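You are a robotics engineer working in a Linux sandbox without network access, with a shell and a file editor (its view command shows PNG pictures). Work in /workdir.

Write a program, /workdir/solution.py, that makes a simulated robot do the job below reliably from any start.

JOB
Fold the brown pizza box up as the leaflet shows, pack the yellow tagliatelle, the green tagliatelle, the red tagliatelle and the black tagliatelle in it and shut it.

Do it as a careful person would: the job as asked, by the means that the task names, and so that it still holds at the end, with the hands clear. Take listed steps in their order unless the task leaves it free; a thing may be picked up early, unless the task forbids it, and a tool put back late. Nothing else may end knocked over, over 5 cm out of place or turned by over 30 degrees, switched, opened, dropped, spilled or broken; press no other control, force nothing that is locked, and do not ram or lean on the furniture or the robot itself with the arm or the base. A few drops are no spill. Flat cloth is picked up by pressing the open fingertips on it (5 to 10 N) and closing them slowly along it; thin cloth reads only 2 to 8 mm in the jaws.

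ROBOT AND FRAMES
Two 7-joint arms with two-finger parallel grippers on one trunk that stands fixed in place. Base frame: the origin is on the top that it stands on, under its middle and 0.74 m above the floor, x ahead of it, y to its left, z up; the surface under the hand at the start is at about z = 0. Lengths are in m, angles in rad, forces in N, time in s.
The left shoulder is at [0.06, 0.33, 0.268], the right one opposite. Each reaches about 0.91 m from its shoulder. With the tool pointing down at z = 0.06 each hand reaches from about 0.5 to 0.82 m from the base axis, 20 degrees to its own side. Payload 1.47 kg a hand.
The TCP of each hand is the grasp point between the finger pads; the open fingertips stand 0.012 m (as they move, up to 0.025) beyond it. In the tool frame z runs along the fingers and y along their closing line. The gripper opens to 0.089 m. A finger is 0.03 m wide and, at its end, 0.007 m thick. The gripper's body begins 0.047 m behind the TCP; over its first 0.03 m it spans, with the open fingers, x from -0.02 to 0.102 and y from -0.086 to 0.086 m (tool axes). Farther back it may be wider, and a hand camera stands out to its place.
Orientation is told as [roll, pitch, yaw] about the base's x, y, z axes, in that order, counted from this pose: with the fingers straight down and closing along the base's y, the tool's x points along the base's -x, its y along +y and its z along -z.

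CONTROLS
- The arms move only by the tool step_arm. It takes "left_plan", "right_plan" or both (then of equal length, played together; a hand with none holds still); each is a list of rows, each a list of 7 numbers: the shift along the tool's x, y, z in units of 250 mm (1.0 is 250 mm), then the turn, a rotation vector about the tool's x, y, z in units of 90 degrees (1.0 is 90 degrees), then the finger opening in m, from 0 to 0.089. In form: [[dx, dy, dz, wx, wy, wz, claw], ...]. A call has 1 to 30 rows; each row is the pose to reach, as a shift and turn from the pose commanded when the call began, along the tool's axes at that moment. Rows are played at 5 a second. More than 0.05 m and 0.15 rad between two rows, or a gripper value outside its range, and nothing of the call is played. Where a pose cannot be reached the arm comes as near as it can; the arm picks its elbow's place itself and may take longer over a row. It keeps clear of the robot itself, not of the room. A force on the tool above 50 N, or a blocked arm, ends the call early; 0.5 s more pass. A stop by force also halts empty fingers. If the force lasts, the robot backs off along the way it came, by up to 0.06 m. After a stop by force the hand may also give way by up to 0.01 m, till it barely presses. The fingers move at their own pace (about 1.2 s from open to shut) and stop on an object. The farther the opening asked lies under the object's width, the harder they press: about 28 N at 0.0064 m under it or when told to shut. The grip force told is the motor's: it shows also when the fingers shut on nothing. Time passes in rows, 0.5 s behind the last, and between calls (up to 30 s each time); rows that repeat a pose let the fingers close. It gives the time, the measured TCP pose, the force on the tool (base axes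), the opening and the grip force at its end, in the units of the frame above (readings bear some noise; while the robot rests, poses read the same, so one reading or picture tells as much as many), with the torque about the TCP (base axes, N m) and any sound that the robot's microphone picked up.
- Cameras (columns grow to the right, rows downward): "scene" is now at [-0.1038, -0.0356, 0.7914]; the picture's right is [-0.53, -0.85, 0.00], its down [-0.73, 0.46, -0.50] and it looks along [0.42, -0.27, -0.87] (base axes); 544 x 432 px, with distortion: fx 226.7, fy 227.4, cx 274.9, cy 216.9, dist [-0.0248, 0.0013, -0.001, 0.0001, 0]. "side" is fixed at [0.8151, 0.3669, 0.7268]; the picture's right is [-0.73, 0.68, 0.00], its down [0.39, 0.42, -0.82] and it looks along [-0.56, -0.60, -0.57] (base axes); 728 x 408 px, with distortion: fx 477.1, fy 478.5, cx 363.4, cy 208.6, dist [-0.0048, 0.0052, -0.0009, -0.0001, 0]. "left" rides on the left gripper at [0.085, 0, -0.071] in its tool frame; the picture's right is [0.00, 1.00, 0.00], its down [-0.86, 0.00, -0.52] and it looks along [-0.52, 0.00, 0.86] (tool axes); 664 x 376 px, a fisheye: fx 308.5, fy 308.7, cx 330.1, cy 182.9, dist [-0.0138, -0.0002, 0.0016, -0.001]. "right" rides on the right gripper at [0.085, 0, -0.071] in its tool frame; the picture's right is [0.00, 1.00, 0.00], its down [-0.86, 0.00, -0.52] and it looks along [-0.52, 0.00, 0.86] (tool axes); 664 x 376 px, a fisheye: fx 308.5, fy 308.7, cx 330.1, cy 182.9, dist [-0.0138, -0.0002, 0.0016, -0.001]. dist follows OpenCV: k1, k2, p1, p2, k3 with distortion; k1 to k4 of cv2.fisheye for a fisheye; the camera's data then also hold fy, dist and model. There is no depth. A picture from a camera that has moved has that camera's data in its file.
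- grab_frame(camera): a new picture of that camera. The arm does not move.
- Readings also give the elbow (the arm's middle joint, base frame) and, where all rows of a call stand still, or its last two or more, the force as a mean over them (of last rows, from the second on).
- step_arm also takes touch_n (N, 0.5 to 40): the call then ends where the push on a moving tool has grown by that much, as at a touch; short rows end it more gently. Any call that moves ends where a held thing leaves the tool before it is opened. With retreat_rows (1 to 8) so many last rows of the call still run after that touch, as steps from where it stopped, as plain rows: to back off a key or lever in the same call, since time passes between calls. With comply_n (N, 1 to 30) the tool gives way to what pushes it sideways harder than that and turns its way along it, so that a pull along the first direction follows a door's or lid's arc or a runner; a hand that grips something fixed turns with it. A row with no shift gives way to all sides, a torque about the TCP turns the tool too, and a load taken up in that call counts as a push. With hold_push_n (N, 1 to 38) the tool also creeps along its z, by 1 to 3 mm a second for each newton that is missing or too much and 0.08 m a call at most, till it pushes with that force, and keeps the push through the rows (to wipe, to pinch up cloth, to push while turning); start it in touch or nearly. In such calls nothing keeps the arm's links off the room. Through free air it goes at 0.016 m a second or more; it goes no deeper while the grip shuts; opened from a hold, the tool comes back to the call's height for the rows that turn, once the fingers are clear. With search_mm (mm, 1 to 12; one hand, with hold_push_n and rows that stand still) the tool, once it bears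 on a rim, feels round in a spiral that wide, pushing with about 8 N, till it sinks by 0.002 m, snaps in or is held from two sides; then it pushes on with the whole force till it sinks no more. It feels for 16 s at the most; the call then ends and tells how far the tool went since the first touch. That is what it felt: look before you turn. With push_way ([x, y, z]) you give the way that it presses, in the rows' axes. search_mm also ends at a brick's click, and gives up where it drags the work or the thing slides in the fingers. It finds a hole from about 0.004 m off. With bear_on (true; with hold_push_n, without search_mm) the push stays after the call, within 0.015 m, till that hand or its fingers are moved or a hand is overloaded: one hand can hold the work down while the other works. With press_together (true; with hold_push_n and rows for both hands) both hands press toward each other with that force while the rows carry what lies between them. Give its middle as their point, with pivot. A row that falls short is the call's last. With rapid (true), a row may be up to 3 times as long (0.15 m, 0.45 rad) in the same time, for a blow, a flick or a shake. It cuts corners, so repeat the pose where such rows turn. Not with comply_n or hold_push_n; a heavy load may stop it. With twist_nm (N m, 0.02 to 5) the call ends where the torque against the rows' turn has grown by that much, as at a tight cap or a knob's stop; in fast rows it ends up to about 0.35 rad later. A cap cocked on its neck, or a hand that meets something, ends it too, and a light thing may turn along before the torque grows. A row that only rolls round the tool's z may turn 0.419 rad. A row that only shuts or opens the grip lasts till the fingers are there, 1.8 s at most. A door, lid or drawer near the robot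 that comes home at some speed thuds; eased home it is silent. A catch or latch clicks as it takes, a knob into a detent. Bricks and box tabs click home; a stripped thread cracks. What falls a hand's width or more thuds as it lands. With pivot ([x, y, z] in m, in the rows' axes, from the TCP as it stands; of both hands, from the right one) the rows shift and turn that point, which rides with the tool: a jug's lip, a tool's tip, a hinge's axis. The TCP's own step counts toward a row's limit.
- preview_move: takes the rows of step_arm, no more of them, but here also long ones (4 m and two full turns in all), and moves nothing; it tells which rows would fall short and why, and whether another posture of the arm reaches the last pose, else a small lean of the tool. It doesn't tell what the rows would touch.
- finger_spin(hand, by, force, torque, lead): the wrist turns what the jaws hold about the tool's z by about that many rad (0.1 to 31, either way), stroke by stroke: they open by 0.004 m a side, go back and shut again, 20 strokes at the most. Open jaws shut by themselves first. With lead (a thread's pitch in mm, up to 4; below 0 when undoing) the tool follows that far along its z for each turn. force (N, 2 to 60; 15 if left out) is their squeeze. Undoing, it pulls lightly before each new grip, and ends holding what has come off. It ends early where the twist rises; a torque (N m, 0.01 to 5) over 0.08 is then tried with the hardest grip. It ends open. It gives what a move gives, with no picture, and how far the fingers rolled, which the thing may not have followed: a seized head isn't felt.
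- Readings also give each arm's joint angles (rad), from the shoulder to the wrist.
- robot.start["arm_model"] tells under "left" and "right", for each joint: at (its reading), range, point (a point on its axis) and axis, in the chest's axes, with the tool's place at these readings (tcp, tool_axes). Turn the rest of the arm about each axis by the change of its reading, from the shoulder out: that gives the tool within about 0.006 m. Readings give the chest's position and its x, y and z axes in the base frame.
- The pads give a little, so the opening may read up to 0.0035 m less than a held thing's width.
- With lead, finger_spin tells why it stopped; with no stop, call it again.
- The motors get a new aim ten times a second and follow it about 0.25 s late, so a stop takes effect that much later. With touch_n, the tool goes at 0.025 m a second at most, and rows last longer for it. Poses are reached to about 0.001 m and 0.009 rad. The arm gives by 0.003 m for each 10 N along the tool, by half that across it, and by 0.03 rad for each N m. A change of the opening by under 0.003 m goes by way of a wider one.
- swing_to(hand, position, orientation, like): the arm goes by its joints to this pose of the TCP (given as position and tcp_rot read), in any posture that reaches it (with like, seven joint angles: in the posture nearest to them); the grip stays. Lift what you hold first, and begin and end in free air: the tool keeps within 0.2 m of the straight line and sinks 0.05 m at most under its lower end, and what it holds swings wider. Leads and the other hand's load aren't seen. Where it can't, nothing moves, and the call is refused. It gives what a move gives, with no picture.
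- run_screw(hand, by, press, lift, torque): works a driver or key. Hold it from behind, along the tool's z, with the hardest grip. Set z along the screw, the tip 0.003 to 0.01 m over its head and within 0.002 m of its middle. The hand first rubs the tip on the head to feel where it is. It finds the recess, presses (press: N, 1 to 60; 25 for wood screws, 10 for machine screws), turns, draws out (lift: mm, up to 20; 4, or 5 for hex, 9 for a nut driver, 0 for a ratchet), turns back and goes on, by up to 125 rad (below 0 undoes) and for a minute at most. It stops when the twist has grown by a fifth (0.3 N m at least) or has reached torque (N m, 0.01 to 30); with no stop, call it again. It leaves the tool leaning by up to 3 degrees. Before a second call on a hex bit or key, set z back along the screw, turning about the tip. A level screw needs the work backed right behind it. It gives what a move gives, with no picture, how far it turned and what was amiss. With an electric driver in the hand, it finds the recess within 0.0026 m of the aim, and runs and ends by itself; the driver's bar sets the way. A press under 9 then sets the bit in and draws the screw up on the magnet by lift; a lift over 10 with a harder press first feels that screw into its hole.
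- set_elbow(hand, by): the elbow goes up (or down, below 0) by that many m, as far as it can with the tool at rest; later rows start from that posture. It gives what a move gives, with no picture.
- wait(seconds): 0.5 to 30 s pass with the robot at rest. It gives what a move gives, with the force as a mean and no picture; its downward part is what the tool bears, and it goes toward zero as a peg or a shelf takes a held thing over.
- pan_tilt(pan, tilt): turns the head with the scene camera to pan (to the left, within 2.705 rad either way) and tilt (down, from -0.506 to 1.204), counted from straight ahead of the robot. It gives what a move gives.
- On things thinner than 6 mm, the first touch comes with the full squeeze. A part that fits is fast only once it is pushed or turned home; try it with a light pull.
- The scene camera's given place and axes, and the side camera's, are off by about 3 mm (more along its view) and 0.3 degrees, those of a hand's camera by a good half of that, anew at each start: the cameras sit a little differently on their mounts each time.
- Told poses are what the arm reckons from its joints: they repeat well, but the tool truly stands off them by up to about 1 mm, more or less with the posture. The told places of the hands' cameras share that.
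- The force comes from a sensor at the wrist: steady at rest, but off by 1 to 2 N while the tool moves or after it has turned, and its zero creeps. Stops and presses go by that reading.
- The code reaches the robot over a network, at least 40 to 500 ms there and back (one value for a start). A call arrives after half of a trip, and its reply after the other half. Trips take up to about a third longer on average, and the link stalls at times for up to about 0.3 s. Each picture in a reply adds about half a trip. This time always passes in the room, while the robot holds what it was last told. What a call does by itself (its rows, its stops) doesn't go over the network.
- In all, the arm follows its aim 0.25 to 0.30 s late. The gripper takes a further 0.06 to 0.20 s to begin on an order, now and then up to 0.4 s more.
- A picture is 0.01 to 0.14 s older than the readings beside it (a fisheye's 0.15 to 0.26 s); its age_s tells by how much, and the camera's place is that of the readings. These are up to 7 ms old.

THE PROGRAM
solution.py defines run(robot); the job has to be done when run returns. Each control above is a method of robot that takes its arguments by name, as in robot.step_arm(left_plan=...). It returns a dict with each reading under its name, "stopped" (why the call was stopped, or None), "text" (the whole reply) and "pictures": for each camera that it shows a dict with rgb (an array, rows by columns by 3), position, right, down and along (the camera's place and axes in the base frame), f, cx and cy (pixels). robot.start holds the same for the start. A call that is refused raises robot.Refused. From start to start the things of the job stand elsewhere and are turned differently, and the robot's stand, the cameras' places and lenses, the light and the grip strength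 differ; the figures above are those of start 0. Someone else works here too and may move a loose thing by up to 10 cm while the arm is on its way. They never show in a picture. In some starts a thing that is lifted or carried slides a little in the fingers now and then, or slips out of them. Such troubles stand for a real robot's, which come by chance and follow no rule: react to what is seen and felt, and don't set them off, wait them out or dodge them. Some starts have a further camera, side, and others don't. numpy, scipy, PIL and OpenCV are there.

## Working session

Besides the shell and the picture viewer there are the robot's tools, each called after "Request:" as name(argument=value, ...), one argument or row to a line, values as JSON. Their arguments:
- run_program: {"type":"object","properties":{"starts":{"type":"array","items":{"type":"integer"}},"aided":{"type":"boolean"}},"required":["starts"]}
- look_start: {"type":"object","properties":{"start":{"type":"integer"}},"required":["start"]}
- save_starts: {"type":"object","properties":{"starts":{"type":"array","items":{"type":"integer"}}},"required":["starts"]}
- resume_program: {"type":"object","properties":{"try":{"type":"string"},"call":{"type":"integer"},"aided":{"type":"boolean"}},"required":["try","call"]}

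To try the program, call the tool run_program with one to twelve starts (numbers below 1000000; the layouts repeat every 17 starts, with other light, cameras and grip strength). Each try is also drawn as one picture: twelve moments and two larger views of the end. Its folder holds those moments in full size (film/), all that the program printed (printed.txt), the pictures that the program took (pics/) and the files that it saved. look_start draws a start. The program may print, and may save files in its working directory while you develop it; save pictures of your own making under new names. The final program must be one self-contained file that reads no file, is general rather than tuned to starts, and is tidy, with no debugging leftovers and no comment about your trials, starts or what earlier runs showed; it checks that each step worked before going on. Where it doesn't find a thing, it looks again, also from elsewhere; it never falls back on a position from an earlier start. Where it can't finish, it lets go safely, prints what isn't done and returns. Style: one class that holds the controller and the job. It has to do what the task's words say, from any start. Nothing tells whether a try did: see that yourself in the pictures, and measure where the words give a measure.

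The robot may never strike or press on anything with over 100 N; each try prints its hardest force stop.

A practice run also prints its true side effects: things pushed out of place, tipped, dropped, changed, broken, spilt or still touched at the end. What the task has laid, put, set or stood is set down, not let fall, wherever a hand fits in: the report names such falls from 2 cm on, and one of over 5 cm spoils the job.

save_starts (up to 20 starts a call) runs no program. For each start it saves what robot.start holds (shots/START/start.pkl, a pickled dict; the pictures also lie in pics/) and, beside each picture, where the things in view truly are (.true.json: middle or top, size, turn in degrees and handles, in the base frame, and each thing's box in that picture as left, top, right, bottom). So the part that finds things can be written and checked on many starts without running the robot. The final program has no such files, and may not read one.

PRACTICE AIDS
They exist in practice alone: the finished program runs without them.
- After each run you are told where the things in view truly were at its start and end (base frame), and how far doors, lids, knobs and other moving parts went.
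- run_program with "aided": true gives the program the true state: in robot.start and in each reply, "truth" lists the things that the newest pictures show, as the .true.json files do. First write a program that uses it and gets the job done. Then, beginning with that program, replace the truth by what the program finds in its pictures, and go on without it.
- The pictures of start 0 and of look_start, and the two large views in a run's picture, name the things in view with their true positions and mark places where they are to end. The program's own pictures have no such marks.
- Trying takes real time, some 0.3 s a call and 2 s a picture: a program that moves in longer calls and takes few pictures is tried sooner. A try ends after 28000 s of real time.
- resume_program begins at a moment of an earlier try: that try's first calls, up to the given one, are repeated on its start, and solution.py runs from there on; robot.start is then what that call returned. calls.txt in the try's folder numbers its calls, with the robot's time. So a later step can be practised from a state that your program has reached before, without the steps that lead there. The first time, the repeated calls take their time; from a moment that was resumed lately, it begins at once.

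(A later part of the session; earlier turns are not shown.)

```bash
cd /workdir; cat src/b_kin.py src/c_core.py
```

```text
def read_arm(start, hand):
    """An arm's joint axes at its first posture, and balls that cover its links."""
    model, chest = start["arm_model"][hand], np.array(start["chest position"])
    point, axis = np.array(model["point"]) + chest, unit(model["axis"])
    shoulder, upper, elbow, wrist = point[0], point[2], point[3], point[4]
    forearm = wrist + axis[4] * dot(elbow - wrist, axis[4])
    flange = point[6] + axis[6] * dot(wrist - point[6], axis[6])
    balls = [(0, shoulder + s * 0.045 * axis[1], 0.055) for s in (1, -1)]
    balls += [(2, shoulder + (upper - shoulder) * s, 0.064) for s in (0.3, 0.5, 0.7, 0.9)]
    balls += [(3, elbow + s * 0.04 * axis[3], 0.056) for s in (1, -1)]
    balls += [(3, forearm + (wrist - forearm) * s, 0.055) for s in (0.1, 0.28, 0.46, 0.64, 0.82)]
    balls += [(4, wrist + s * 0.035 * axis[5], 0.046) for s in (1, -1)] + [(5, flange, 0.048)]
    u, _, v = np.linalg.svd(np.array(model["tool_axes"]).T)
    link, centre, radius = (np.array(column) for column in zip(*balls))
    limits = np.array(model["range"])
    limits[3, 1] = min(limits[3, 1], ELBOW_LIMIT)
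    return {"at": np.array(model["at"]), "range": limits, "point": point, "axis": axis,
            "tcp": np.array(model["tcp"]) + chest, "rot": u @ v, "link": link, "centre": centre,
            "radius": np.r_[radius, HAND_RADII]}


def forward(arm, q):
    """The TCP, the tool's axes, the links' balls and the Jacobian at joint angles q."""
    rot, shift, balls, axes, points = np.eye(3), np.zeros(3), [], [], []
    for j in range(7):
        step = turn(arm["axis"][j], q[..., j] - arm["at"][j])
        shift = shift + apply(rot, arm["point"][j] - step @ arm["point"][j])
        rot = rot @ step
        axes.append(rot @ arm["axis"][j])
        points.append(rot @ arm["point"][j] + shift)
        balls.append(arm["centre"][arm["link"] == j] @ inverse(rot) + shift[..., None, :])
    tcp, axes = rot @ arm["tcp"] + shift, np.stack(axes, -2)
    lever = np.cross(axes, tcp[..., None, :] - np.stack(points, -2))
    return tcp, rot @ arm["rot"], np.concatenate(balls, -2), inverse(np.concatenate([lever, axes], -1))


def backward(arm, p, rot, last):
    """The four postures that reach a pose with the last joint at a given angle (nan where there is none)."""
    a, shoulder, elbow, wrist = arm["axis"], arm["point"][0], arm["point"][3], arm["point"][4]
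    r7 = rot @ arm["rot"].T
    r6 = r7 @ turn(a[6], arm["at"][6] - last)
    reach = p + r7 @ (arm["point"][6] - arm["tcp"]) + r6 @ (wrist - arm["point"][6]) - shoulder
    fore, upper = wrist - elbow, elbow - shoulder
    d4 = turns_meeting(a[3], fore, upper, (dot(reach, reach) - fore @ fore - upper @ upper) / 2)[0]
    r4 = turn(a[3], d4)
    aimed = turn(unit(unit(reach) + unit(upper + r4 @ fore)), np.pi)
    r3 = turn(unit(reach), turns_meeting(unit(reach), aimed @ r4 @ a[4], r6 @ a[5], 0.0)) @ aimed
    d2 = turns_meeting(a[1], a[2], a[0], (r3 @ a[2]) @ a[0])
    r2 = turn(a[1], d2)
    d1 = angle_about(a[0], r2 @ a[2], r3 @ a[2])
    d3 = angle_about(a[2], a[1], inverse(turn(a[0], d1) @ r2) @ r3 @ a[1])
    rest = inverse(r3 @ r4) @ r6
    d5, d6 = angle_about(a[4], a[5], rest @ a[5]), -angle_about(a[5], a[4], inverse(rest) @ a[4])
    q = np.stack(np.broadcast_arrays(d1, d2, d3, d4, d5, d6, last - arm["at"][6]), -1) + arm["at"]
    middle = arm["range"].mean(1)
    return (wrap(q - middle) + middle).reshape(4, *q.shape[2:])


def follow(arm, q, p, rot):
    """The posture in which the arm arrives at a nearby pose, moving its joints as little as it can."""
    for _ in range(3):
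        tcp, now, _, jacobian = forward(arm, q)
        error = np.concatenate([p - tcp, Rotation.from_matrix(rot @ inverse(now)).as_rotvec()], -1)
        square = jacobian @ inverse(jacobian) + 1e-5 * np.eye(6)
        q = q + np.clip(apply(inverse(jacobian), np.linalg.solve(square, error[..., None])[..., 0]), -0.6, 0.6)
    return q


def gaps_between(a, a_radii, b, b_radii):
    """The least gap between each set of balls in a (n, balls, 3) and each in b (m, balls, 3)."""
    flat_a, flat_b = a.reshape(-1, 3).astype("f4"), b.reshape(-1, 3).astype("f4")
    square = dot(flat_a, flat_a)[:, None] + dot(flat_b, flat_b) - 2 * flat_a @ flat_b.T
    gap = np.sqrt(np.maximum(square, 0)).reshape(len(a), -1, len(b), b.shape[1]) - b_radii.astype("f4")
    return (gap.min(3) - a_radii[:, None]).min(1)


def swing_time(path):
    return sum(1 + np.abs(b - a).max() for a, b in zip(path, path[1:]))


class PizzaBoxJob:
    """Drives both arms: looks, plans their postures, folds the box, packs it and shuts it."""

    def __init__(self, robot):
        self.robot = robot
        self.now = robot.start
        self.arms = {hand: read_arm(robot.start, hand) for hand in HANDS}
        self.aim = {hand: self.pose(hand) for hand in HANDS}
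        self.vias = {}
        self.heard = ""
        self.place = self.leaflet = self.table = self.clutter = self.room = None
        self.folds = dict.fromkeys(PANELS, 0.0)
        self.nests = {}
        self.done = []

    # ---- readings and plain moves ----

    def pose(self, hand):
        rot = Rotation.from_euler("xyz", self.now[hand + "_tcp_rot"]).as_matrix() @ TOOL_DOWN
        return np.array(self.now[hand + "_position"]), rot, float(np.clip(self.now[hand + "_opening"], 0, WIDE))

    def joints(self, hand):
        return np.array(self.now[hand + "_joint angles"])

    def force(self, hand):
        return np.array(self.now[hand + "_contact_force"])

    def try_move(self, hand, poses, step=0.04, turn_step=0.14, **options):
        """Plays a path of poses with one hand; tells whether it ran to its end."""
        path = between([self.aim[hand], *poses], step, turn_step)
        while path:
            p0, r0, _ = self.aim[hand]
            part = path[:30]
            rows = [[*(r0.T @ (p - p0) / 0.25).tolist(),
                     *(Rotation.from_matrix(r0.T @ rot).as_rotvec() / (np.pi / 2)).tolist(), float(gap)]
                    for p, rot, gap in part]
            self.now = self.robot.step_arm(**{hand + "_plan": rows}, **options)
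            self.heard += self.now["text"]
            stopped = self.now["stopped"] or ""
            if not stopped and "out of reach" not in self.now["text"]:
                self.aim[hand], path = part[-1], path[30:]
                continue
            self.log("STOP", hand, stopped, [line for line in self.now["text"].split("\n") if "reach" in line], self.force(hand))
            row = re.search(r"row (\d+)", stopped)
            row = min(int(row[1]), len(part)) if row else len(part)
            self.aim[hand] = (*self.pose(hand)[:2], part[row - 1][2])
            if "left the tool" not in stopped:
                return False
            path = between([self.aim[hand], *path[row - 1:]], step * 1.01, turn_step * 1.01)
        return True

    def move(self, hand, poses, **options):
        if not self.try_move(hand, poses, **options):
            raise Hitch(f"the {hand} arm was stopped")

    def shift(self, hand, by, **options):
        self.move(hand, [(self.aim[hand][0] + by, *self.aim[hand][1:])], **options)

    def grip(self, hand, gap):
        self.try_move(hand, [(*self.aim[hand][:2], gap)])

    def wait(self, seconds):
        self.now = self.robot.wait(seconds=seconds)

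    def swing(self, hand, q, halvings=2):
        """Takes an arm to a posture by its joints, in shorter stretches where the robot refuses a long one."""
        p, rot = forward(self.arms[hand], q)[:2]
        angles = Rotation.from_matrix(rot @ TOOL_DOWN).as_euler("xyz")
        try:
            self.now = self.robot.swing_to(hand=hand, position=p.tolist(), orientation=angles.tolist(), like=q.tolist())
        except self.robot.Refused:
            self.log("REFUSED", hand, halvings, self.joints(hand), q, self.joints(OTHER[hand]))
            return halvings > 0 and all(self.swing(hand, via, halvings - 1) for via in ((self.joints(hand) + q) / 2, q))
        self.aim[hand] = (*(self.pose(hand)[:2] if self.now["stopped"] else (p, rot)), self.aim[hand][2])
        self.log("SWING", hand, self.now["stopped"], self.joints(hand) - q, self.force(hand), when=self.now["stopped"] or np.abs(self.joints(hand) - q).max() > 0.15)
        return not self.now["stopped"]

    def retreat(self):
        """Lets go of the card and takes both hands up out of the box."""
        for hand in HANDS:
            if self.now[hand + "_grasp_force"] > 2 and self.now[hand + "_opening"] > 0.002:
                self.grip(hand, min(self.now[hand + "_opening"] + 0.015, WIDE))
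            p, rot, gap = self.aim[hand]
            rise = 0.11 - (p + rot[:, 2] * fingertip(gap))[2]
            if rise > 0.01:
                self.try_move(hand, [raised(self.aim[hand], 0.01), raised(self.aim[hand], rise)], step=0.02)

    # ---- keeping clear ----

    def fixed_distance(self, points):
        """The distance to the camera mast and the arms' columns."""
        columns = [(arm["point"][0] * [1, 1, 0], arm["point"][0], 0.07) for arm in self.arms.values()]
        return np.min([capsule_distance(points, a, b) - radius for a, b, radius in TRUNK + columns], 0)

    def wall_distance(self, points):
        """The distance to the wall at the table's left end."""
        return self.table[4] + 0.02 - seen_from(self.table, points)[..., 1]

    def map_room(self):
        points = MAP[::2, ::2, None] + np.arange(42)[:, None] * 2 * CELL * Z
        self.room = np.min([self.fixed_distance(points), self.wall_distance(points),
                            leaflet_distance(self.leaflet, points)], 0)

    def room_gap(self, points, radii):
        """The gap from each set of balls to the leaflet, the wall, the camera mast and the arms' columns."""
        return (sample(self.room, points, 2 * CELL) - radii).min(-1)

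    def balls(self, hand, q, gap):
        p, rot, links, _ = forward(self.arms[hand], q)
        return np.concatenate([links, hand_balls(p, rot, gap)], -2)

    def arm_gap(self, hand, balls):
        """The gap from an arm to the room and to its own upper parts."""
        radii = self.arms[hand]["radius"]
        gap = self.room_gap(balls[..., 4:, :], radii[4:])
        gap = np.minimum(gap, (self.wall_distance(balls[..., 2:4, :]) - radii[2:4]).min(-1))
        inner = np.linalg.norm(balls[..., :5, None, :] - balls[..., None, 13:, :], axis=-1)
        return np.minimum(gap, (inner - radii[:5, None] - radii[13:]).min((-1, -2)) - 0.012)

    def joint_room(self, hand, q):
        low, high = self.arms[hand]["range"].T
        return np.minimum(q - low, high - q).min(-1)

    def postures(self, hand, strokes, keep=40, handicap=0.0):
        """The best ways for an arm to play any one of several paths, each with the balls that it sweeps."""
        arm = self.arms[hand]
        keys = np.unique(np.linspace(0, len(strokes[0]) - 1, 8).round().astype(int))
        p, rot, gap = (np.array([[stroke[k][i] for k in keys] for stroke in strokes]) for i in range(3))
        handicap = np.broadcast_to(handicap, len(strokes))
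        able = np.flatnonzero(self.room_gap(hand_balls(p, rot, gap), HAND_RADII).min(1) > 0)
        q = backward(arm, p[able, 0, None], rot[able, 0, None], np.linspace(-2.85, 2.85, 20))
        which = np.broadcast_to(able[:, None], q.shape[:-1]).ravel()
        q = q.reshape(-1, 7)
        good = (self.joint_room(hand, q) > 0.1) & (np.abs(q[:, 1]) < 1.25) & (np.abs(q[:, 2]) < 1.9)
        which, q = which[good], q[good]
        if not len(which):
            return []
        oddness = (0.15 * np.abs(q - self.joints(hand)).max(1) + 1.2 * (np.cos(q[:, 4]) < 0) + 0.15 * q[:, 2] ** 2
                   + handicap[which])
        order = fairly_ranked(oddness + 0.3 * np.abs(np.sin(q[:, 4])), which)[:max(500, 4 * keep)]
        which, oddness, path = which[order], oddness[order], [q[order]]
        for k in range(1, len(keys)):
            path.append(follow(arm, path[-1], p[which, k], rot[which, k]))
        path = np.stack(path, 1)
        tcp, axes, links, _ = forward(arm, path)
        balls = np.concatenate([links, hand_balls(tcp, axes, gap[which])], -2)
        clear, room = self.arm_gap(hand, balls).min(1), self.joint_room(hand, path).min(1)
        good = (clear > 0) & (room > 0.08) & (np.linalg.norm(tcp - p[which], axis=-1).max(1) < 0.002)
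        straight_wrist = np.maximum(0, 0.3 - np.abs(path[:, :, 5]).min(1)) + 0.3 * (np.ptp(np.sign(path[:, :, 5]), axis=1) > 0)
        cost = (oddness + crowding(clear) + 4 * np.maximum(0, 0.25 - room) + 2.5 * straight_wrist
                + 0.15 * np.abs(np.diff(path, axis=1)).max(2).sum(1) + 0.3 * np.abs(np.sin(path[:, :, 4])).mean(1))
        order = np.flatnonzero(good)[fairly_ranked(cost[good], which[good])][:keep]
        return [Way(cost[k], which[k], path[k, 0], balls[k].reshape(-1, 3)) for k in order]

    def pair_gaps(self, hand, balls, other_balls):
        """The gaps between each set of balls that one arm sweeps and each that the other one sweeps."""
        a, b = np.array(balls), np.array(other_balls)
        return gaps_between(a, np.resize(self.arms[hand]["radius"], a.shape[1]),
                            b, np.resize(self.arms[OTHER[hand]]["radius"], b.shape[1]))

    def posture_gap(self, hand, q, other):
        """The gap from an arm in each posture q to everything, while the other arm stands at other."""
        balls, radii = self.balls(hand, q, self.aim[hand][2]), self.arms[hand]["radius"]
        apart = self.pair_gaps(hand, balls.reshape(-1, len(radii), 3), [self.balls(OTHER[hand], other, self.aim[OTHER[hand]][2])])
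        gap = np.minimum(self.arm_gap(hand, balls), box_gap(self.place, self.folds, balls, radii, 0.03) - 0.005)
        return np.minimum(gap, apart.reshape(gap.shape))

    def can_swing(self, hand, start, end, other):
        """Tells for pairs of postures whether the joints may go straight from one to the other."""
        start, end = np.broadcast_arrays(np.atleast_2d(start), np.atleast_2d(end))
        share = np.linspace(0, 1, 16)
        q = start[:, None] + (end - start)[:, None] * share[:, None]
        gap, tcp = self.posture_gap(hand, q, other), forward(self.arms[hand], q)[0]
        allowed = np.minimum(gap[:, :1] + 0.1 * share, gap[:, -1:] + 0.1 * (1 - share)) - 0.002
        stray = np.linalg.norm(tcp - tcp[:, :1] - (tcp[:, -1:] - tcp[:, :1]) * share[:, None], axis=-1).max(1)
        sink = np.minimum(tcp[:, 0, 2], tcp[:, -1, 2]) - tcp[..., 2].min(1)
        return (stray < 0.18) & (sink < 0.04) & (gap >= np.minimum(allowed, 0.015)).all(1)

    def via_postures(self, hand):
        """Postures in free air that a swing may pass through, the most natural ones first."""
        if hand not in self.vias:
            shoulder, rng = self.arms[hand]["point"][0], np.random.default_rng(1)
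            inward, strokes = -np.sign(shoulder[1]), []
            for _ in range(110):
                reach, bearing = rng.uniform(0.22, 0.45), inward * rng.uniform(-0.7, 1.3)
                point = shoulder * [1, 1, 0] + [reach * np.cos(bearing), reach * np.sin(bearing), rng.uniform(0.14, 0.38)]
                strokes.append([(point, turn(Z, rng.uniform(-np.pi, np.pi)) @ TOOL_DOWN, WIDE)])
            q = np.array([way.posture for way in self.postures(hand, strokes, keep=10000)])
            q = q[self.arm_gap(hand, self.balls(hand, q, WIDE)) > 0.025]
            oddness = np.abs(q[:, 2]) + np.abs(q[:, 4])
            chosen, apart = [], np.full(len(q), 10.0)
            for _ in range(120):
                chosen.append(np.argmax(apart / (1 + oddness)))
                apart = np.minimum(apart, np.linalg.norm(q - q[chosen[-1]], axis=1))
            self.vias[hand] = q[chosen]
        return self.vias[hand]

    def escapes(self, hand, q):
        """Postures into which an arm comes from q by taking its tool up and away from its own column."""
        arm = self.arms[hand]
        p, rot = forward(arm, q)[:2]
        radial = (p - arm["point"][0]) * [1, 1, 0]
        up, out, swivel = np.array(list(itertools.product((0.08, 0.2), (0, 0.12), (-0.9, -0.4, 0, 0.4, 0.9)))).T
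        q = np.tile(q, (len(up), 1))
        for share in (0.5, 1):
            spin = turn(Z, share * swivel)
            q = follow(arm, q, p - radial + apply(spin, radial + share * out[:, None] * unit(radial)) + share * up[:, None] * Z,
                       spin @ rot)
        return q

    def route(self, hand, start, end, other, rounds):
        """The postures to swing through from start to end, or None: grows a tree from either end."""
        if np.abs(end - start).max() < 0.01:
            return []
        if self.posture_gap(hand, end, other) < -0.001:
            return None
        if self.can_swing(hand, start, end, other)[0]:
            return [end]
        rng, trees, tried = np.random.default_rng(2), [[[start]], [[end]]], set()
        for attempt in range(rounds + 1):
            for tree in trees:
                tips = np.array([branch[-1] for branch in tree])
                if attempt == 0:
                    q = self.escapes(hand, tips[0])
                else:
                    roots = rng.integers(len(tips), size=80 * (attempt > 1))
                    q = np.vstack([self.via_postures(hand)[attempt % 2::2], tips[roots] + rng.normal(0, 0.35, (len(roots), 7))])
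                q = q[(self.joint_room(hand, q) > 0.1) & (self.posture_gap(hand, q, other) > 0.015)]
                apart = np.abs(q[:, None] - tips).max(2)
                q, apart = q[apart.min(1) > 0], apart[apart.min(1) > 0]
                if len(q):
                    good = self.can_swing(hand, tips[apart.argmin(1)], q, other)
                    tree += [tree[k] + [node] for k, node in zip(apart.argmin(1)[good], q[good])]
            tips = [np.array([branch[-1] for branch in tree]) for tree in trees]
            effort = [np.array([swing_time(branch) for branch in tree]) for tree in trees]
            apart = np.abs(tips[0][:, None] - tips[1]).max(2)
            total = effort[0][:, None] + effort[1] + 2 * apart + (apart > 0)
            pairs = [pair for pair in zip(*np.unravel_index(np.argsort(total, None), total.shape)) if pair not in tried][:100]
            tried.update(pairs)
            if pairs:
                a, b = np.transpose(pairs)
                for k in np.flatnonzero(self.can_swing(hand, tips[0][a], tips[1][b], other))[:1]:
                    return self.shortened(hand, trees[0][a[k]] + trees[1][b[k]][::-1], other)
        return None

    def shortened(self, hand, path, other):
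        out, at = [], 0
        while at < len(path) - 1:
            good = self.can_swing(hand, path[at], path[at + 1:], other)
            good[0] = True
            at += 1 + np.flatnonzero(good)[-1]
            out.append(path[at])
        return out

    def waiting_postures(self, hand, swept):
        """Postures, handiest first, in which an arm is clear of the balls that the other one sweeps."""
        q = np.vstack([self.joints(hand), self.via_postures(hand)])
        balls, radii = self.balls(hand, q, self.aim[hand][2]), self.arms[hand]["radius"]
        gap = self.pair_gaps(hand, balls, [swept])[:, 0]
        gap[1:] = np.minimum(gap[1:], box_gap(self.place, self.folds, balls[1:], radii))
        cost = np.abs(q - q[0]).max(1) - 12 * np.minimum(gap, 0.15)
        cost[1:] += 2 + np.abs(q[1:, 2]) + np.abs(q[1:, 4])
        return q[gap > 0.02][np.argsort(cost[gap > 0.02])]

    def schedule(self, goals):
        """An order of swings that takes the arms to their goal postures, or None."""
        start = {hand: self.joints(hand) for hand in HANDS}
        direct = [[(hand, goals[hand]), (OTHER[hand], goals[OTHER[hand]])] for hand in HANDS]
        aside = {}
        for hand in HANDS:
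            sweep = np.linspace(start[OTHER[hand]], goals[OTHER[hand]], 6)
            aside[hand] = self.waiting_postures(hand, self.balls(OTHER[hand], sweep, WIDE).reshape(-1, 3))[:3]
        one_aside = [[(hand, aside[hand][k]), *order] for k in range(3) for hand, order in zip(HANDS[::-1], direct)
                     if k < len(aside[hand])]
        both_aside = [[first[0], second[0], *order] for first, second in itertools.permutations(one_aside[:2])
                      for order in direct]
        for orders, rounds in ((direct, 1), (one_aside[:2], 1), (one_aside[2:], 1), (direct, 4), (one_aside[:2], 4),
                               (both_aside, 4)):
            found = [swings for swings in (self.swings_for(order, start, rounds) for order in orders) if swings is not None]
            if found:
                return min(found, key=lambda swings: sum(
                    swing_time([start[hand]] + [q for h, q in swings if h == hand]) for hand in HANDS))
        return None

    def swings_for(self, order, start, rounds):
        at, swings = dict(start), []
        for hand, q in order:
            route = self.route(hand, at[hand], q, at[OTHER[hand]], rounds)
            if route is None:
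                return None
            swings += [(hand, via) for via in route]
            at[hand] = q
        return swings

    def arrange(self, goals, gaps):
        """Swings the arms to their goal postures and sets their openings; tells whether that worked."""
        for hand, gap in gaps.items():
            if gap < self.aim[hand][2] - 0.003:
                self.grip(hand, gap)
        swings = self.schedule(goals)
        self.log("NO ROUTE", when=swings is None)
        if swings is None or not all(self.swing(hand, q) for hand, q in swings):
            return False
        for hand, gap in gaps.items():
            if gap > self.aim[hand][2] + 0.003:
                self.grip(hand, gap)
        return True

    def solo_plans(self, strokes, hands=HANDS, handicap=0.0):
        """Plans, best first, to play one of the strokes with one hand while the other one keeps out of the way."""
        plans = []
        for hand in hands:
            for way in self.postures(hand, strokes, 6, handicap):
                for rest in self.waiting_postures(OTHER[hand], way.balls)[:1]:
                    shift = np.abs(rest - self.joints(OTHER[hand])).max()
                    plans.append(Plan(way.cost + 0.15 * shift + 0.2 * (shift > 0), hand, way.stroke,
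                                      {hand: way.posture, OTHER[hand]: rest}))
        return self.varied(plans)

    def duo_plans(self, place, task):
        """Plans, best first, for both hands to do a task on the box at a place."""
        def there(paths):
            return [[placed(place, pose) for pose in path] for path in paths]

        sweep = self.sweep_cost(place, task)
        if sweep == np.inf:
            return []
        handicap = np.broadcast_to(task.handicap, (len(task.strokes), len(task.holds)))
        strokes, holds, plans = there(task.strokes), there(task.holds), []
        for hand in HANDS:
            ways = self.postures(hand, strokes, 24, handicap.min(1))
            props = self.postures(OTHER[hand], holds, 120) if ways else []
            if not props:
                continue
            sequels = sum(min((way.cost for way in self.postures(player, there(paths), 1)), default=np.inf)
                          for player, paths in zip((hand, OTHER[hand]), task.sequels))
            gaps = self.pair_gaps(hand, [way.balls for way in ways], [way.balls for way in props])
            cost = (handicap - handicap.min(1, keepdims=True))[np.ix_([w.stroke for w in ways], [w.stroke for w in props])]
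            cost += np.add.outer([way.cost for way in ways], [way.cost for way in props]) + sweep + 0.6 * sequels
            cost = np.where(gaps > 0, cost + crowding(gaps), np.inf)
            pairs = {*enumerate(cost.argmin(1)), *zip(cost.argmin(0), itertools.count())}
            plans += [Plan(cost[i, j], hand, ways[i].stroke, {hand: ways[i].posture, OTHER[hand]: props[j].posture},
                           props[j].stroke) for i, j in pairs if cost[i, j] < np.inf]
        return self.varied(plans)

    def varied(self, plans, count=5):
        """The best few plans that differ in the arms' postures."""
        chosen = []
        for plan in sorted(plans, key=lambda plan: plan.cost):
            if len(chosen) < count and all(max(np.abs(plan.goals[hand] - other.goals[hand]).max() for hand in HANDS) > 0.7
                                           for other in chosen):
                chosen.append(plan)
        return chosen

    def routable(self, plans, limit=np.inf):
        """The plans from the first one on that costs less than the limit and whose postures the arms can get to."""
        for k, plan in enumerate(plans[:3]):
            if plan.cost < limit and self.schedule(plan.goals) is not None:
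                return plans[k:]
        return []
```

```bash
cd /workdir; cat src/d_place.py src/g_run.py dev/aid.py dev/x0.py dev/mk.sh dev/fake.py
```

```text
    # ---- finding room for the box ----

    def sweep_cost(self, places, task):
        """The cost of the card's passing near the room, and of the fingers' passing near loose things."""
        places = np.asarray(places)
        rot, shift = inverse(turn(Z, places[..., 2])), places[..., None, :] * [1, 1, 0]
        gap = self.room_gap(task.sweep @ rot + shift, 0.0)
        tips = np.array([stroke[1][0] for stroke in task.strokes[::3]])
        loose = sample(self.clutter, tips @ rot + shift).min(-1) - 0.015
        return np.where(gap > 0.002, 0.4 * crowding(gap) + 0.5 * crowding(np.maximum(loose, -0.01)), np.inf)

    def rough_costs(self, places, task):
        """A quick estimate of what a task costs at each of many places."""
        def reach(paths):
            spine = np.array([[[p + rot[:, 2] * depth for depth in (0.01, -0.08, -0.27)]
                               for p, rot, _ in (path[k] for k in np.linspace(1, len(path) - 1, 4).astype(int))]
                              for path in paths])
            spine = spine[np.unique((spine[:, :, 2] / 0.05).round().reshape(len(spine), -1), axis=0, return_index=True)[1]]
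            spine = spine[::len(spine) // 16 + 1]
            points = (spine.reshape(-1, 3) @ inverse(turn(Z, places[:, 2])) + places[:, None] * [1, 1, 0]).reshape(-1, *spine.shape)
            gap = self.room_gap(points, np.array([0.02, 0.055, 0.06])).min(2)
            costs = {}
            for hand, arm in self.arms.items():
                way = points[..., 2, :2] - arm["point"][0, :2]
                stretch = np.interp(np.linalg.norm(way, axis=-1), [0.13, 0.19, 0.27, 0.34, 0.6, 0.66, 0.72],
                                    [6, 1.4, 0.9, 0.2, 0.3, 1, 6])
                cost = stretch.max(2) + crowding(gap) + 3 * (gap < 0)
                costs[hand] = cost.min(1), points[np.arange(len(places)), cost.argmin(1), :, 2, 1].mean(1)
            return costs

        work, hold, *sequels = (reach(paths) for paths in (task.strokes, task.holds, *task.sequels))
        totals = []
        for hand, leftward in zip(HANDS, (1, -1)):
            crossing = np.maximum(0, 0.08 - leftward * (work[hand][1] - hold[OTHER[hand]][1]))
            totals.append(work[hand][0] + hold[OTHER[hand]][0] + 6 * crossing
                          + sum(0.6 * sequel[player][0] for sequel, player in zip(sequels, (hand, OTHER[hand]))))
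        return np.minimum(*totals) + self.sweep_cost(places, task)

    def chart(self, turns):
        """A grid of places for the box (yaw, x, y), and for each how much the card there is in something's way."""
        loose = np.min([self.clutter, leaflet_distance(self.leaflet, MAP), self.wall_distance(MAP)], 0)
        inside = (self.table[3:] - np.abs(seen_from(self.table, MAP)[..., :2])).min(-1)
        fixed = self.fixed_distance(MAP + 0.02 * Z)
        for_flat = np.clip(1 - loose / 0.02, 0, 1) ** 3 + 0.015 * (fixed < 0) + 0.003 * (inside < 0)
        for_standing = np.clip(-fixed / 0.015, 0, 1)
        offset = ((self.place[:2] - MAP[0, 0, :2]) / CELL).round().astype(int) % 2
        cells = np.s_[offset[0]::2, offset[1]::2]
        places, hits = [], []
        for yaw in self.place[2] + 2 * np.pi * np.arange(turns) / turns:
            whole, standing = np.zeros((2, 81, 81))
            for outline in outlines((0, 0, yaw), self.folds).values():
                for shape in (whole, standing)[:1 + (outline[:, 2].max() > 0.015)]:
                    cv2.fillPoly(shape, [(16 * (outline[:, 1::-1] / CELL + 40)).round().astype(np.int32)], 1, shift=4)
            hit = cv2.filter2D(for_flat, -1, whole) + cv2.filter2D(for_standing, -1, standing) + 5 * (inside < 0.07)
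            hits.append(hit[cells])
            places.append(MAP[cells] + yaw * Z)
        return np.array(places), np.maximum(hits, 0)

    def slide_paths(self, places, hits):
        """The effort of sliding the box to each charted place, and a function that gives the path to one."""
        node = np.arange(hits.size).reshape(hits.shape)
        start = np.linalg.norm(places[0, ..., :2] - self.place[:2], axis=-1).argmin()
        toll = np.maximum(hits - hits.flat[start], 0)
        pairs = [(node[:, :-1], node[:, 1:], 0.02), (node[:, :, :-1], node[:, :, 1:], 0.02), (node, np.roll(node, 1, 0), 0.035)]
        a, b, length = (np.concatenate([np.broadcast_to(pair[k], pair[0].shape).ravel() for pair in pairs]) for k in range(3))
        graph = sparse.csr_matrix((length * (1 + 3 * (toll.flat[a] + toll.flat[b])), (a, b)), (hits.size,) * 2)
        effort, before = sparse.csgraph.dijkstra(graph, False, start, True)

        def straightened(cells):
            line = np.linspace(cells[0], cells[-1], len(cells))
            tolls = [ndimage.map_coordinates(toll, path.T, order=1, mode="grid-wrap").sum() for path in (line, cells)]
            if len(cells) < 3 or tolls[0] < 1.2 * tolls[1] + 0.5:
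                return [cells[-1]]
            return straightened(cells[:len(cells) // 2 + 1]) + straightened(cells[len(cells) // 2:])

        def path_to(goal):
            nodes = [goal]
            while nodes[-1] != start:
                nodes.append(before[nodes[-1]])
            cells = np.array(np.unravel_index(nodes[::-1], hits.shape), float).T
            cells[:, 0] = np.unwrap(cells[:, 0], period=len(hits))
            corners = np.array(straightened(cells))
            steps = [2 * CELL, 2 * CELL, 2 * np.pi / len(hits)]
            return np.vstack([self.place, places[0, 0, 0] + corners[:, [1, 2, 0]] * steps])

        return effort, path_to

    def better_path(self, tasks, later, cost_here):
        """A path to a place where one of the tasks is easier than here, or None. Later tasks count a little."""
        places, hits = self.chart(36 if self.walls() else 1)
        effort, path_to = self.slide_paths(places, hits)
        places, extra = places.reshape(-1, 3), (1.2 if self.walls() else 4) * effort + 0.5 * hits.ravel()
        near = np.flatnonzero(extra < extra.min() + 3)
        near = np.r_[effort.argmin(), np.random.default_rng(len(self.heard)).permutation(near)[:4000]]
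        rough = np.array([self.rough_costs(places[near], task) for task in tasks])
        rest = np.minimum(rough, 4)
        extra = extra[near] + 0.5 * (rest.sum(0) - rest.min(0)) / max(len(tasks) - 1, 1) ** 0.5
        extra += sum(0.3 * np.minimum(self.rough_costs(places[near], task), 4) / len(later) ** 0.5 for task in later)
        score, found = rough.min(0) + extra, []
        for attempt in range(30):
            k = score.argmin()
            if score[k] == np.inf or attempt >= 8 and len(found) >= 4:
                break
            plans = self.duo_plans(places[near[k]], tasks[rough[:, k].argmin()]) if k else []
            self.trace("candidate", places[near[k]] * [1, 1, 57.3], rough[:, k], extra[k], plans[0].cost if plans else None)
            if plans:
                found.append((plans[0].cost + extra[k], near[k], plans))
            apart = places[near] - places[near[k]]
            apart = np.hypot(np.linalg.norm(apart[:, :2], axis=1), 0.2 * wrap(apart[:, 2]))
            score += 0.6 * np.exp(-(apart / 0.06) ** 2)
            score[k] = np.inf
        here, goal = self.place, None
        for cost, node, plans in sorted(found, key=lambda entry: entry[0])[:4]:
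            self.place = places[node]
            if cost < cost_here + extra[0] - 0.7 and self.routable(plans, plans[0].cost + 0.5):
                goal = node
                break
        self.place = here
        return None if goal is None else path_to(goal)

    def make_room(self, names, later):
        """Moves the box till one of the named steps can be done well; gives that step, its task and its plans."""
        for attempt in range(8):
            tasks = [self.task(name, self.folds) for name in names]
            cost, choice = np.inf, None
            for k in np.argsort([self.rough_costs(self.place[None], task)[0] for task in tasks])[:2]:
                plans = self.routable(self.duo_plans(self.place, tasks[k]), cost)
                if plans:
                    cost, choice = plans[0].cost, (names[k], tasks[k], plans)
            self.trace("here", choice and choice[0], round(cost, 2))
            if cost < EASY + 0.6 * len(tasks[0].sequels) + 0.4 * attempt + 0.8 * (not self.walls()):
                break
            folds = {**self.folds, **{key: angle for name in names for key, angle in RESTS[name].items()}}
            path = self.better_path(tasks, [self.task(name, folds) for name in later], cost)
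            if path is None or not (self.slide if self.walls() else self.drag)(path):
                break
            self.look("moved")
            choice = None
        if choice is None:
            raise Hitch("there is no room to work on the box")
        return choice

    def walls(self):
        """Where the box can be taken hold of: points on its standing walls, each with the way outward."""
        grips = []
        for name, offsets in (("right side", (-0.05, 0, 0.05)), ("left side", (-0.05, 0, 0.05)), ("front wall", (0,)),
                              ("right lid wing", (0,)), ("left lid wing", (0,))):
            if self.folds[name] > 70 and ("lid" not in name or self.folds["back wall"] < 5):
                _, crease, out, _ = PANELS[name]
                point = crease - 0.0033 * out * (name == "front wall")
                grips += [(point * [1, 1, 0] + offset * np.cross(Z, out), out) for offset in offsets]
        return grips

    def slide(self, path):
        """Takes the box by one of its standing walls and slides it as far along a path as one grip allows."""
        along = np.r_[0, np.cumsum(np.linalg.norm(np.diff(path, axis=0) * [1, 1, 0.2], axis=1))]
        depth, gap = (0.036, 0.03) if self.folds["back wall"] > 5 else (0.02, 0.044)
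        grips = [(tip_pose(point + (depth + 0.015 * abs(np.sin(tilt))) * Z, upright(sign * out) @ turn(Y, tilt), 0.0), tilt)
                 for (point, out), sign, tilt in itertools.product(self.walls(), (1, -1), (0, -0.35, 0.35))]
        for share, limit in ((1, 2.2), (0.65, 2.5), (0.4, 3), (1, 5), (0.2, np.inf)):
            marks = np.linspace(0, share * along[-1], int(share * along[-1] / 0.015) + 2)
            places = np.transpose([np.interp(marks, along, column) for column in path.T])
            keys = places[np.linspace(0, len(places) - 1, 6).round().astype(int)]
            strokes = [[raised(placed(keys[0], (*shut[:2], gap)), 0.075), *(placed(key, shut) for key in keys),
                        raised(placed(keys[-1], (*shut[:2], gap)), 0.075)] for shut, _ in grips]
            room = np.array([box_gap(HOME, self.folds, hand_balls(*shut[:2], gap)[4:], HAND_RADII[4:]) for shut, _ in grips])
            handicap = np.abs([tilt for _, tilt in grips]) - 100 * np.minimum(room + 0.005, 0)
            for plan in self.solo_plans(strokes, HANDS, handicap)[:3]:
                if plan.cost < limit and self.arrange(plan.goals, {plan.hand: gap}):
                    self.log("slide", round(plan.cost, 2), plan.hand, share, places[-1] * [1, 1, 57.3], len(path) - 1)
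                    if self.stayed("slide"):
                        self.pull(plan.hand, grips[plan.stroke][0], gap, places)
                    return True
        return False

    def pull(self, hand, shut, gap, places):
        self.move(hand, [placed(self.place, (*shut[:2], gap))], step=0.025)
        self.grip(hand, 0.0)
        if self.now[hand + "_opening"] < 0.0008:
            raise Hitch("the fingers missed the wall")
        error, fading = self.place - places[0], np.linspace(1, 0, len(places))[:, None]
        self.move(hand, [placed(place, shut) for place in (places + error * fading)[1:]], step=0.02, turn_step=0.1)
        self.place = places[-1].copy()
        self.grip(hand, gap)
        self.shift(hand, 0.075 * Z)

    def drag(self, path):
        """Presses the fingertips on the flat blank and draws it along the first leg of a path."""
        way = (path[1] - path[0]) * [1, 1, 0]
        way *= min(1, 0.13 / np.linalg.norm(way))
        stride = way * DRAG_SLIP + 0.008 * unit(way)
        holds = self.hold_strokes([(0, 0), (0, 0.06), (0, 0.12), (0, 0.2)], -Y, self.folds, leans=(0,), sides=(-0.3, 0, 0.3))
        strokes = [[placed(self.place + share * stride, pose) for share, pose in ((0, over), (0, touch), (1, touch), (1, over))]
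                   for over, touch in holds]
        for plan in self.solo_plans(strokes, HANDS, [3 * abs(touch[0][1] - 0.06) for _, touch in holds])[:4]:
            if self.arrange(plan.goals, {plan.hand: 0.0}):
                self.log("drag", round(plan.cost, 2), plan.hand, (self.place + way) * [1, 1, 57.3])
                if self.stayed("drag"):
                    self.press(plan.hand, holds[plan.stroke], -25 * Z)
                    self.shift(plan.hand, stride, step=0.01)
                    self.place = self.place + way
                    self.shift(plan.hand, 0.012 * Z, step=0.006)
                    self.shift(plan.hand, 0.085 * Z)
                return True
        return False

    def stayed(self, tag):
        """Looks once more from where the hands hover; tells whether the box is still where it was planned for."""
        before = self.place.copy()
        self.look("before " + tag)
        return np.linalg.norm((self.place - before) * [1, 1, 0.3]) < 0.015

    # ---- the job ----

    def is_folded(self, name):
        return all(self.folds[key] > angle - SLACK[key.split()[-1]] for key, angle in RESTS[name].items())

    def fold(self, names, later):
        """Does the steps of one stage, the handiest first, and does again those that didn't take."""
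        for _ in range(len(names) + 5):
            todo = [name for name in names if not self.is_folded(name)]
            if not todo:
                self.done += names
                return
            try:
                self.do_step(*self.make_room(todo, later))
            except Hitch as hitch:
                self.log("HITCH", hitch)
                self.retreat()
            self.look("after")
        raise Hitch("could not fold the " + " and the ".join(todo))

    def pack(self, colour):
        for _ in range(6):
            try:
                self.put(colour, *self.pick(colour))
            except Hitch as hitch:
                self.log("HITCH", hitch)
                self.retreat()
            self.look("packed")
            if self.is_packed(colour):
                self.done.append(colour)
                return
        raise Hitch(f"could not pack the {colour} tagliatelle")

    def is_packed(self, colour):
        x, y, z = seen_from(self.place, self.nests[colour])
        return max(abs(x), abs(y)) < 0.07 and z < 0.015

    def run(self):
        try:
            self.survey()
            for names, later in zip(STAGES[:-1], STAGES[1:]):
                self.fold(names, later)
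            self.make_room(STAGES[-1], ())
            for colour in NEST_SPOTS:
                self.pack(colour)
            self.fold(STAGES[-1], ())
            print("The box is folded, packed and shut.")
        except Hitch as hitch:
            self.retreat()
            print(f"Not finished: {hitch}.")


import time,pickle,json
np.set_printoptions(linewidth=200,suppress=True,precision=3)
def short(n): return ''.join(w[0] for w in n.split()).upper()
class Dev(PizzaBoxJob):
    """Logging and the truth beside the job."""
    verbose=False; record=True
    def __init__(s,robot):
        if 'arm_model' not in robot.start: robot.start['arm_model']=ARM_MODEL
        super().__init__(robot)
        s.known={}; s.tfolds=dict(s.folds); s.tplace=None; s.t0=time.time(); s.shots=0; s.fake=hasattr(robot,'set'); s.last={}
        s.digest(robot.start.get('truth',[]))
    def log(s,*a,when=True):
        if when: print('%.0f'%s.now['clock'],*a)
    def trace(s,*a):
        if s.verbose: s.log('  ',*a)
        elif not s.fake: open('trace.txt','a').write(' '.join(map(str,('%.0f'%s.now['clock'],)+a))+'\n')
    def digest(s,truth):
        d={t['name']:t for t in truth}; s.known.update(d)
        for k,t in d.items():
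            if 'now' in t: s.tfolds[k[16:]]=t['now']
        if 'brown pizza box' in d:
            b=d['brown pizza box']; o=np.array(b['centre'][:2]); yaw=np.radians(b['yaw']); num=den=0
            fr=panel_frames((0,0,0),s.tfolds)
            for k,t in d.items():
                n=k[16:]
                if 'pivot' in t and n in('lid flap','lid','wall top','back wall','front wall'):
                    R,sh=fr[n]; m=(R@PANELS[n][1]+sh)[:2]; v=np.array(t['pivot'][:2])-o; w=m@m
                    if w>0.005: num+=w*np.clip(wrap(np.arctan2(v[1],v[0])-np.arctan2(m[1],m[0])-yaw),-0.012,0.012); den+=w
            yaw+=num/(den+0.005)
            if s.tplace is not None: yaw=s.tplace[2]+wrap(yaw-s.tplace[2])
            s.tplace=np.array([*o,yaw])
        return d
    def snap(s,cams):
        pics={}; truth=[]
        for c in cams:
            r=s.robot.grab_frame(camera=c); truth+=r.get('truth',[]); pics.update(r.get('pictures',{}))
        s.digest(truth); return pics,truth
    def changes(s):
        out=' '.join('%s=%.0f'%(short(k),v) for k,v in s.tfolds.items() if abs(v-s.last.get(k,0))>1.6)
        s.last.update({k:v for k,v in s.tfolds.items() if abs(v-s.last.get(k,0))>1.6}); return out
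    def peek(s,tag,cam):
        if s.fake or 'truth' not in s.robot.start: return
        s.snap((cam,)); s.log(' ',tag,s.changes(),'F',s.force(cam).round() if cam in HANDS else '')
    def state(s):
        return dict(q={h:s.joints(h).tolist() for h in HANDS},gap={h:s.aim[h][2] for h in HANDS},place=np.array(s.place).tolist(),folds=dict(s.folds),leaflet=np.array(s.leaflet).tolist(),table=np.array(s.table).tolist(),
                    nests={k:list(v) for k,v in s.nests.items()},tplace=np.array(s.tplace).tolist(),tfolds=dict(s.tfolds),clock=s.now['clock'],known=s.known)
class Aided(Dev):
    def survey(s,known=None):
        if known: s.known={**known,**s.known}
        if not s.fake: s.look('start',False)
        k=s.known; y=k['leaflet']['yaw']
        s.table=np.array([0.168,-0.037,np.radians(45.6),0.345,0.6] if y>-60 else [0.29,0.17 if k['leaflet']['centre'][1]>0.1 else -0.13,0,0.35,0.6])
        s.adopt(True)
    def adopt(s,first=False):
        k=s.known; lf=np.array([*k['leaflet']['centre'][:2],np.radians(k['leaflet']['yaw'])])
        if first or np.abs(lf-s.leaflet).max()>0.005:
            s.log('LEAFLET',lf,when=not first); s.leaflet=lf; s.map_room()
        if first or not s.fake:
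            s.place=s.tplace.copy(); s.folds=dict(s.tfolds)
            for c in NEST_SPOTS:
                if c+' tagliatelle' in k:
                    t=k[c+' tagliatelle']; f=np.array([*t['centre'][:2],t['foot_top_z'][0]])
                    if c not in s.nests or t is not s.last.get(c): s.nests[c]=f
                    s.last[c]=t
        d=np.full(MAP.shape[:2],1.0)
        for n,t in k.items():
            if n in('pasta board','crumb tray') or 'tagliatelle' in n and not s.is_packed(n.split()[0]):
                l=np.abs(seen_from([*t['centre'][:2],np.radians(t['yaw'])],MAP)[...,:2])-np.array(t['size'][:2])/2
                d=np.minimum(d,np.linalg.norm(np.maximum(l,0),axis=-1))
        s.clutter=d
    def look(s,tag,adopt=True):
        if not s.fake:
            before=s.place; pics,truth=s.snap([c for c in('left','right','scene','side') if c in s.cams])
            if s.record: pickle.dump(dict(tag=tag,pics={c:{**p,'rgb':cv2.imencode('.png',p['rgb'])[1]} for c,p in pics.items()},truth=truth,**s.state()),open('look%03d.pkl'%s.shots,'wb'))
            s.shots+=1; ch=s.changes(); d=None if before is None else (s.tplace-before)*[1000,1000,57.3]
            s.log(' look',s.shots-1,tag,ch,'moved %s'%d.round(1) if d is not None and np.abs(d*[1,1,4]).max()>3 else '',when=not tag.startswith('before') or ch or np.abs(d*[1,1,4]).max()>3)
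        if adopt: s.adopt()
    def look_at_nest(s,colour,hand): s.look('before nest '+colour)
    cams=('left','right','scene')
def run(robot):
    j=Aided(robot); j.cams=tuple(robot.start['pictures']); j.run(); print('real',round(time.time()-j.t0),'sim',round(j.now['clock']))
#!/bin/bash
cd /workdir; cat src/*.py dev/model.py dev/aid.py $1 > solution.py; python -c "import ast;ast.parse(open('solution.py').read())"
import sys,pickle,json,glob,time
import numpy as np
class Fake:
    class Refused(Exception): pass
    def __init__(s,n,ns):
        s.ns=ns; s.start=pickle.load(open('/workdir/shots/%d/start.pkl'%n,'rb')); tr={}
        for f in glob.glob('/workdir/shots/%d/pics/*.true.json'%n):
            for t in json.load(open(f))['things']: tr[t['name']]=t
        s.start['truth']=list(tr.values()); s.state=dict(s.start); s.state['truth']=[]; s.arms={h:ns['read_arm'](s.start,h) for h in('left','right')}
    def set(s,h,q):
        p,R=s.ns['forward'](s.arms[h],q)[:2]; s.state[h+'_joint angles']=list(q); s.state[h+'_position']=list(p)
        s.state[h+'_tcp_rot']=list(s.ns['Rotation'].from_matrix(R@s.ns['TOOL_DOWN']).as_euler('xyz'))
    def swing_to(s,hand,position,orientation,like):
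        s.state['clock']+=0.9+np.abs(np.array(like)-s.state[hand+'_joint angles']).max()/0.88; s.set(hand,np.array(like)); return dict(s.state)
    def step_arm(s,left_plan=None,right_plan=None,**kw):
        Rot=s.ns['Rotation']
        for h,rows in(('left',left_plan),('right',right_plan)):
            if rows is None: continue
            q=np.array(s.state[h+'_joint angles']); p,R=s.ns['forward'](s.arms[h],q)[:2]
            for r in rows: q=s.ns['follow'](s.arms[h],q,p+R@np.array(r[:3])*0.25,R@Rot.from_rotvec(np.array(r[3:6])*np.pi/2).as_matrix())
            g=rows[-1][6]; s.set(h,q); s.state[h+'_opening']=0.054 if g==0.049 else max(g,0.001); s.state[h+'_grasp_force']=10*(g==0.049); s.state['text']='click'; s.state['clock']+=0.6+0.2*len(rows); s.state[h+'_contact_force']=[0,0,25]
        return dict(s.state)
    def wait(s,seconds):
        s.state["clock"]+=seconds; return dict(s.state)
    def grab_frame(s,camera): return {'truth':[]}
if __name__=='__main__':
    ns={}; exec(compile(open('/workdir/solution.py').read(),'/workdir/solution.py','exec'),ns); ns['Dev'].verbose=len(sys.argv)>2; ns['Aided'].press=lambda s,h,hold,push:s.play(h,hold[1:]); ns['run'](Fake(int(sys.argv[1]),ns))
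```

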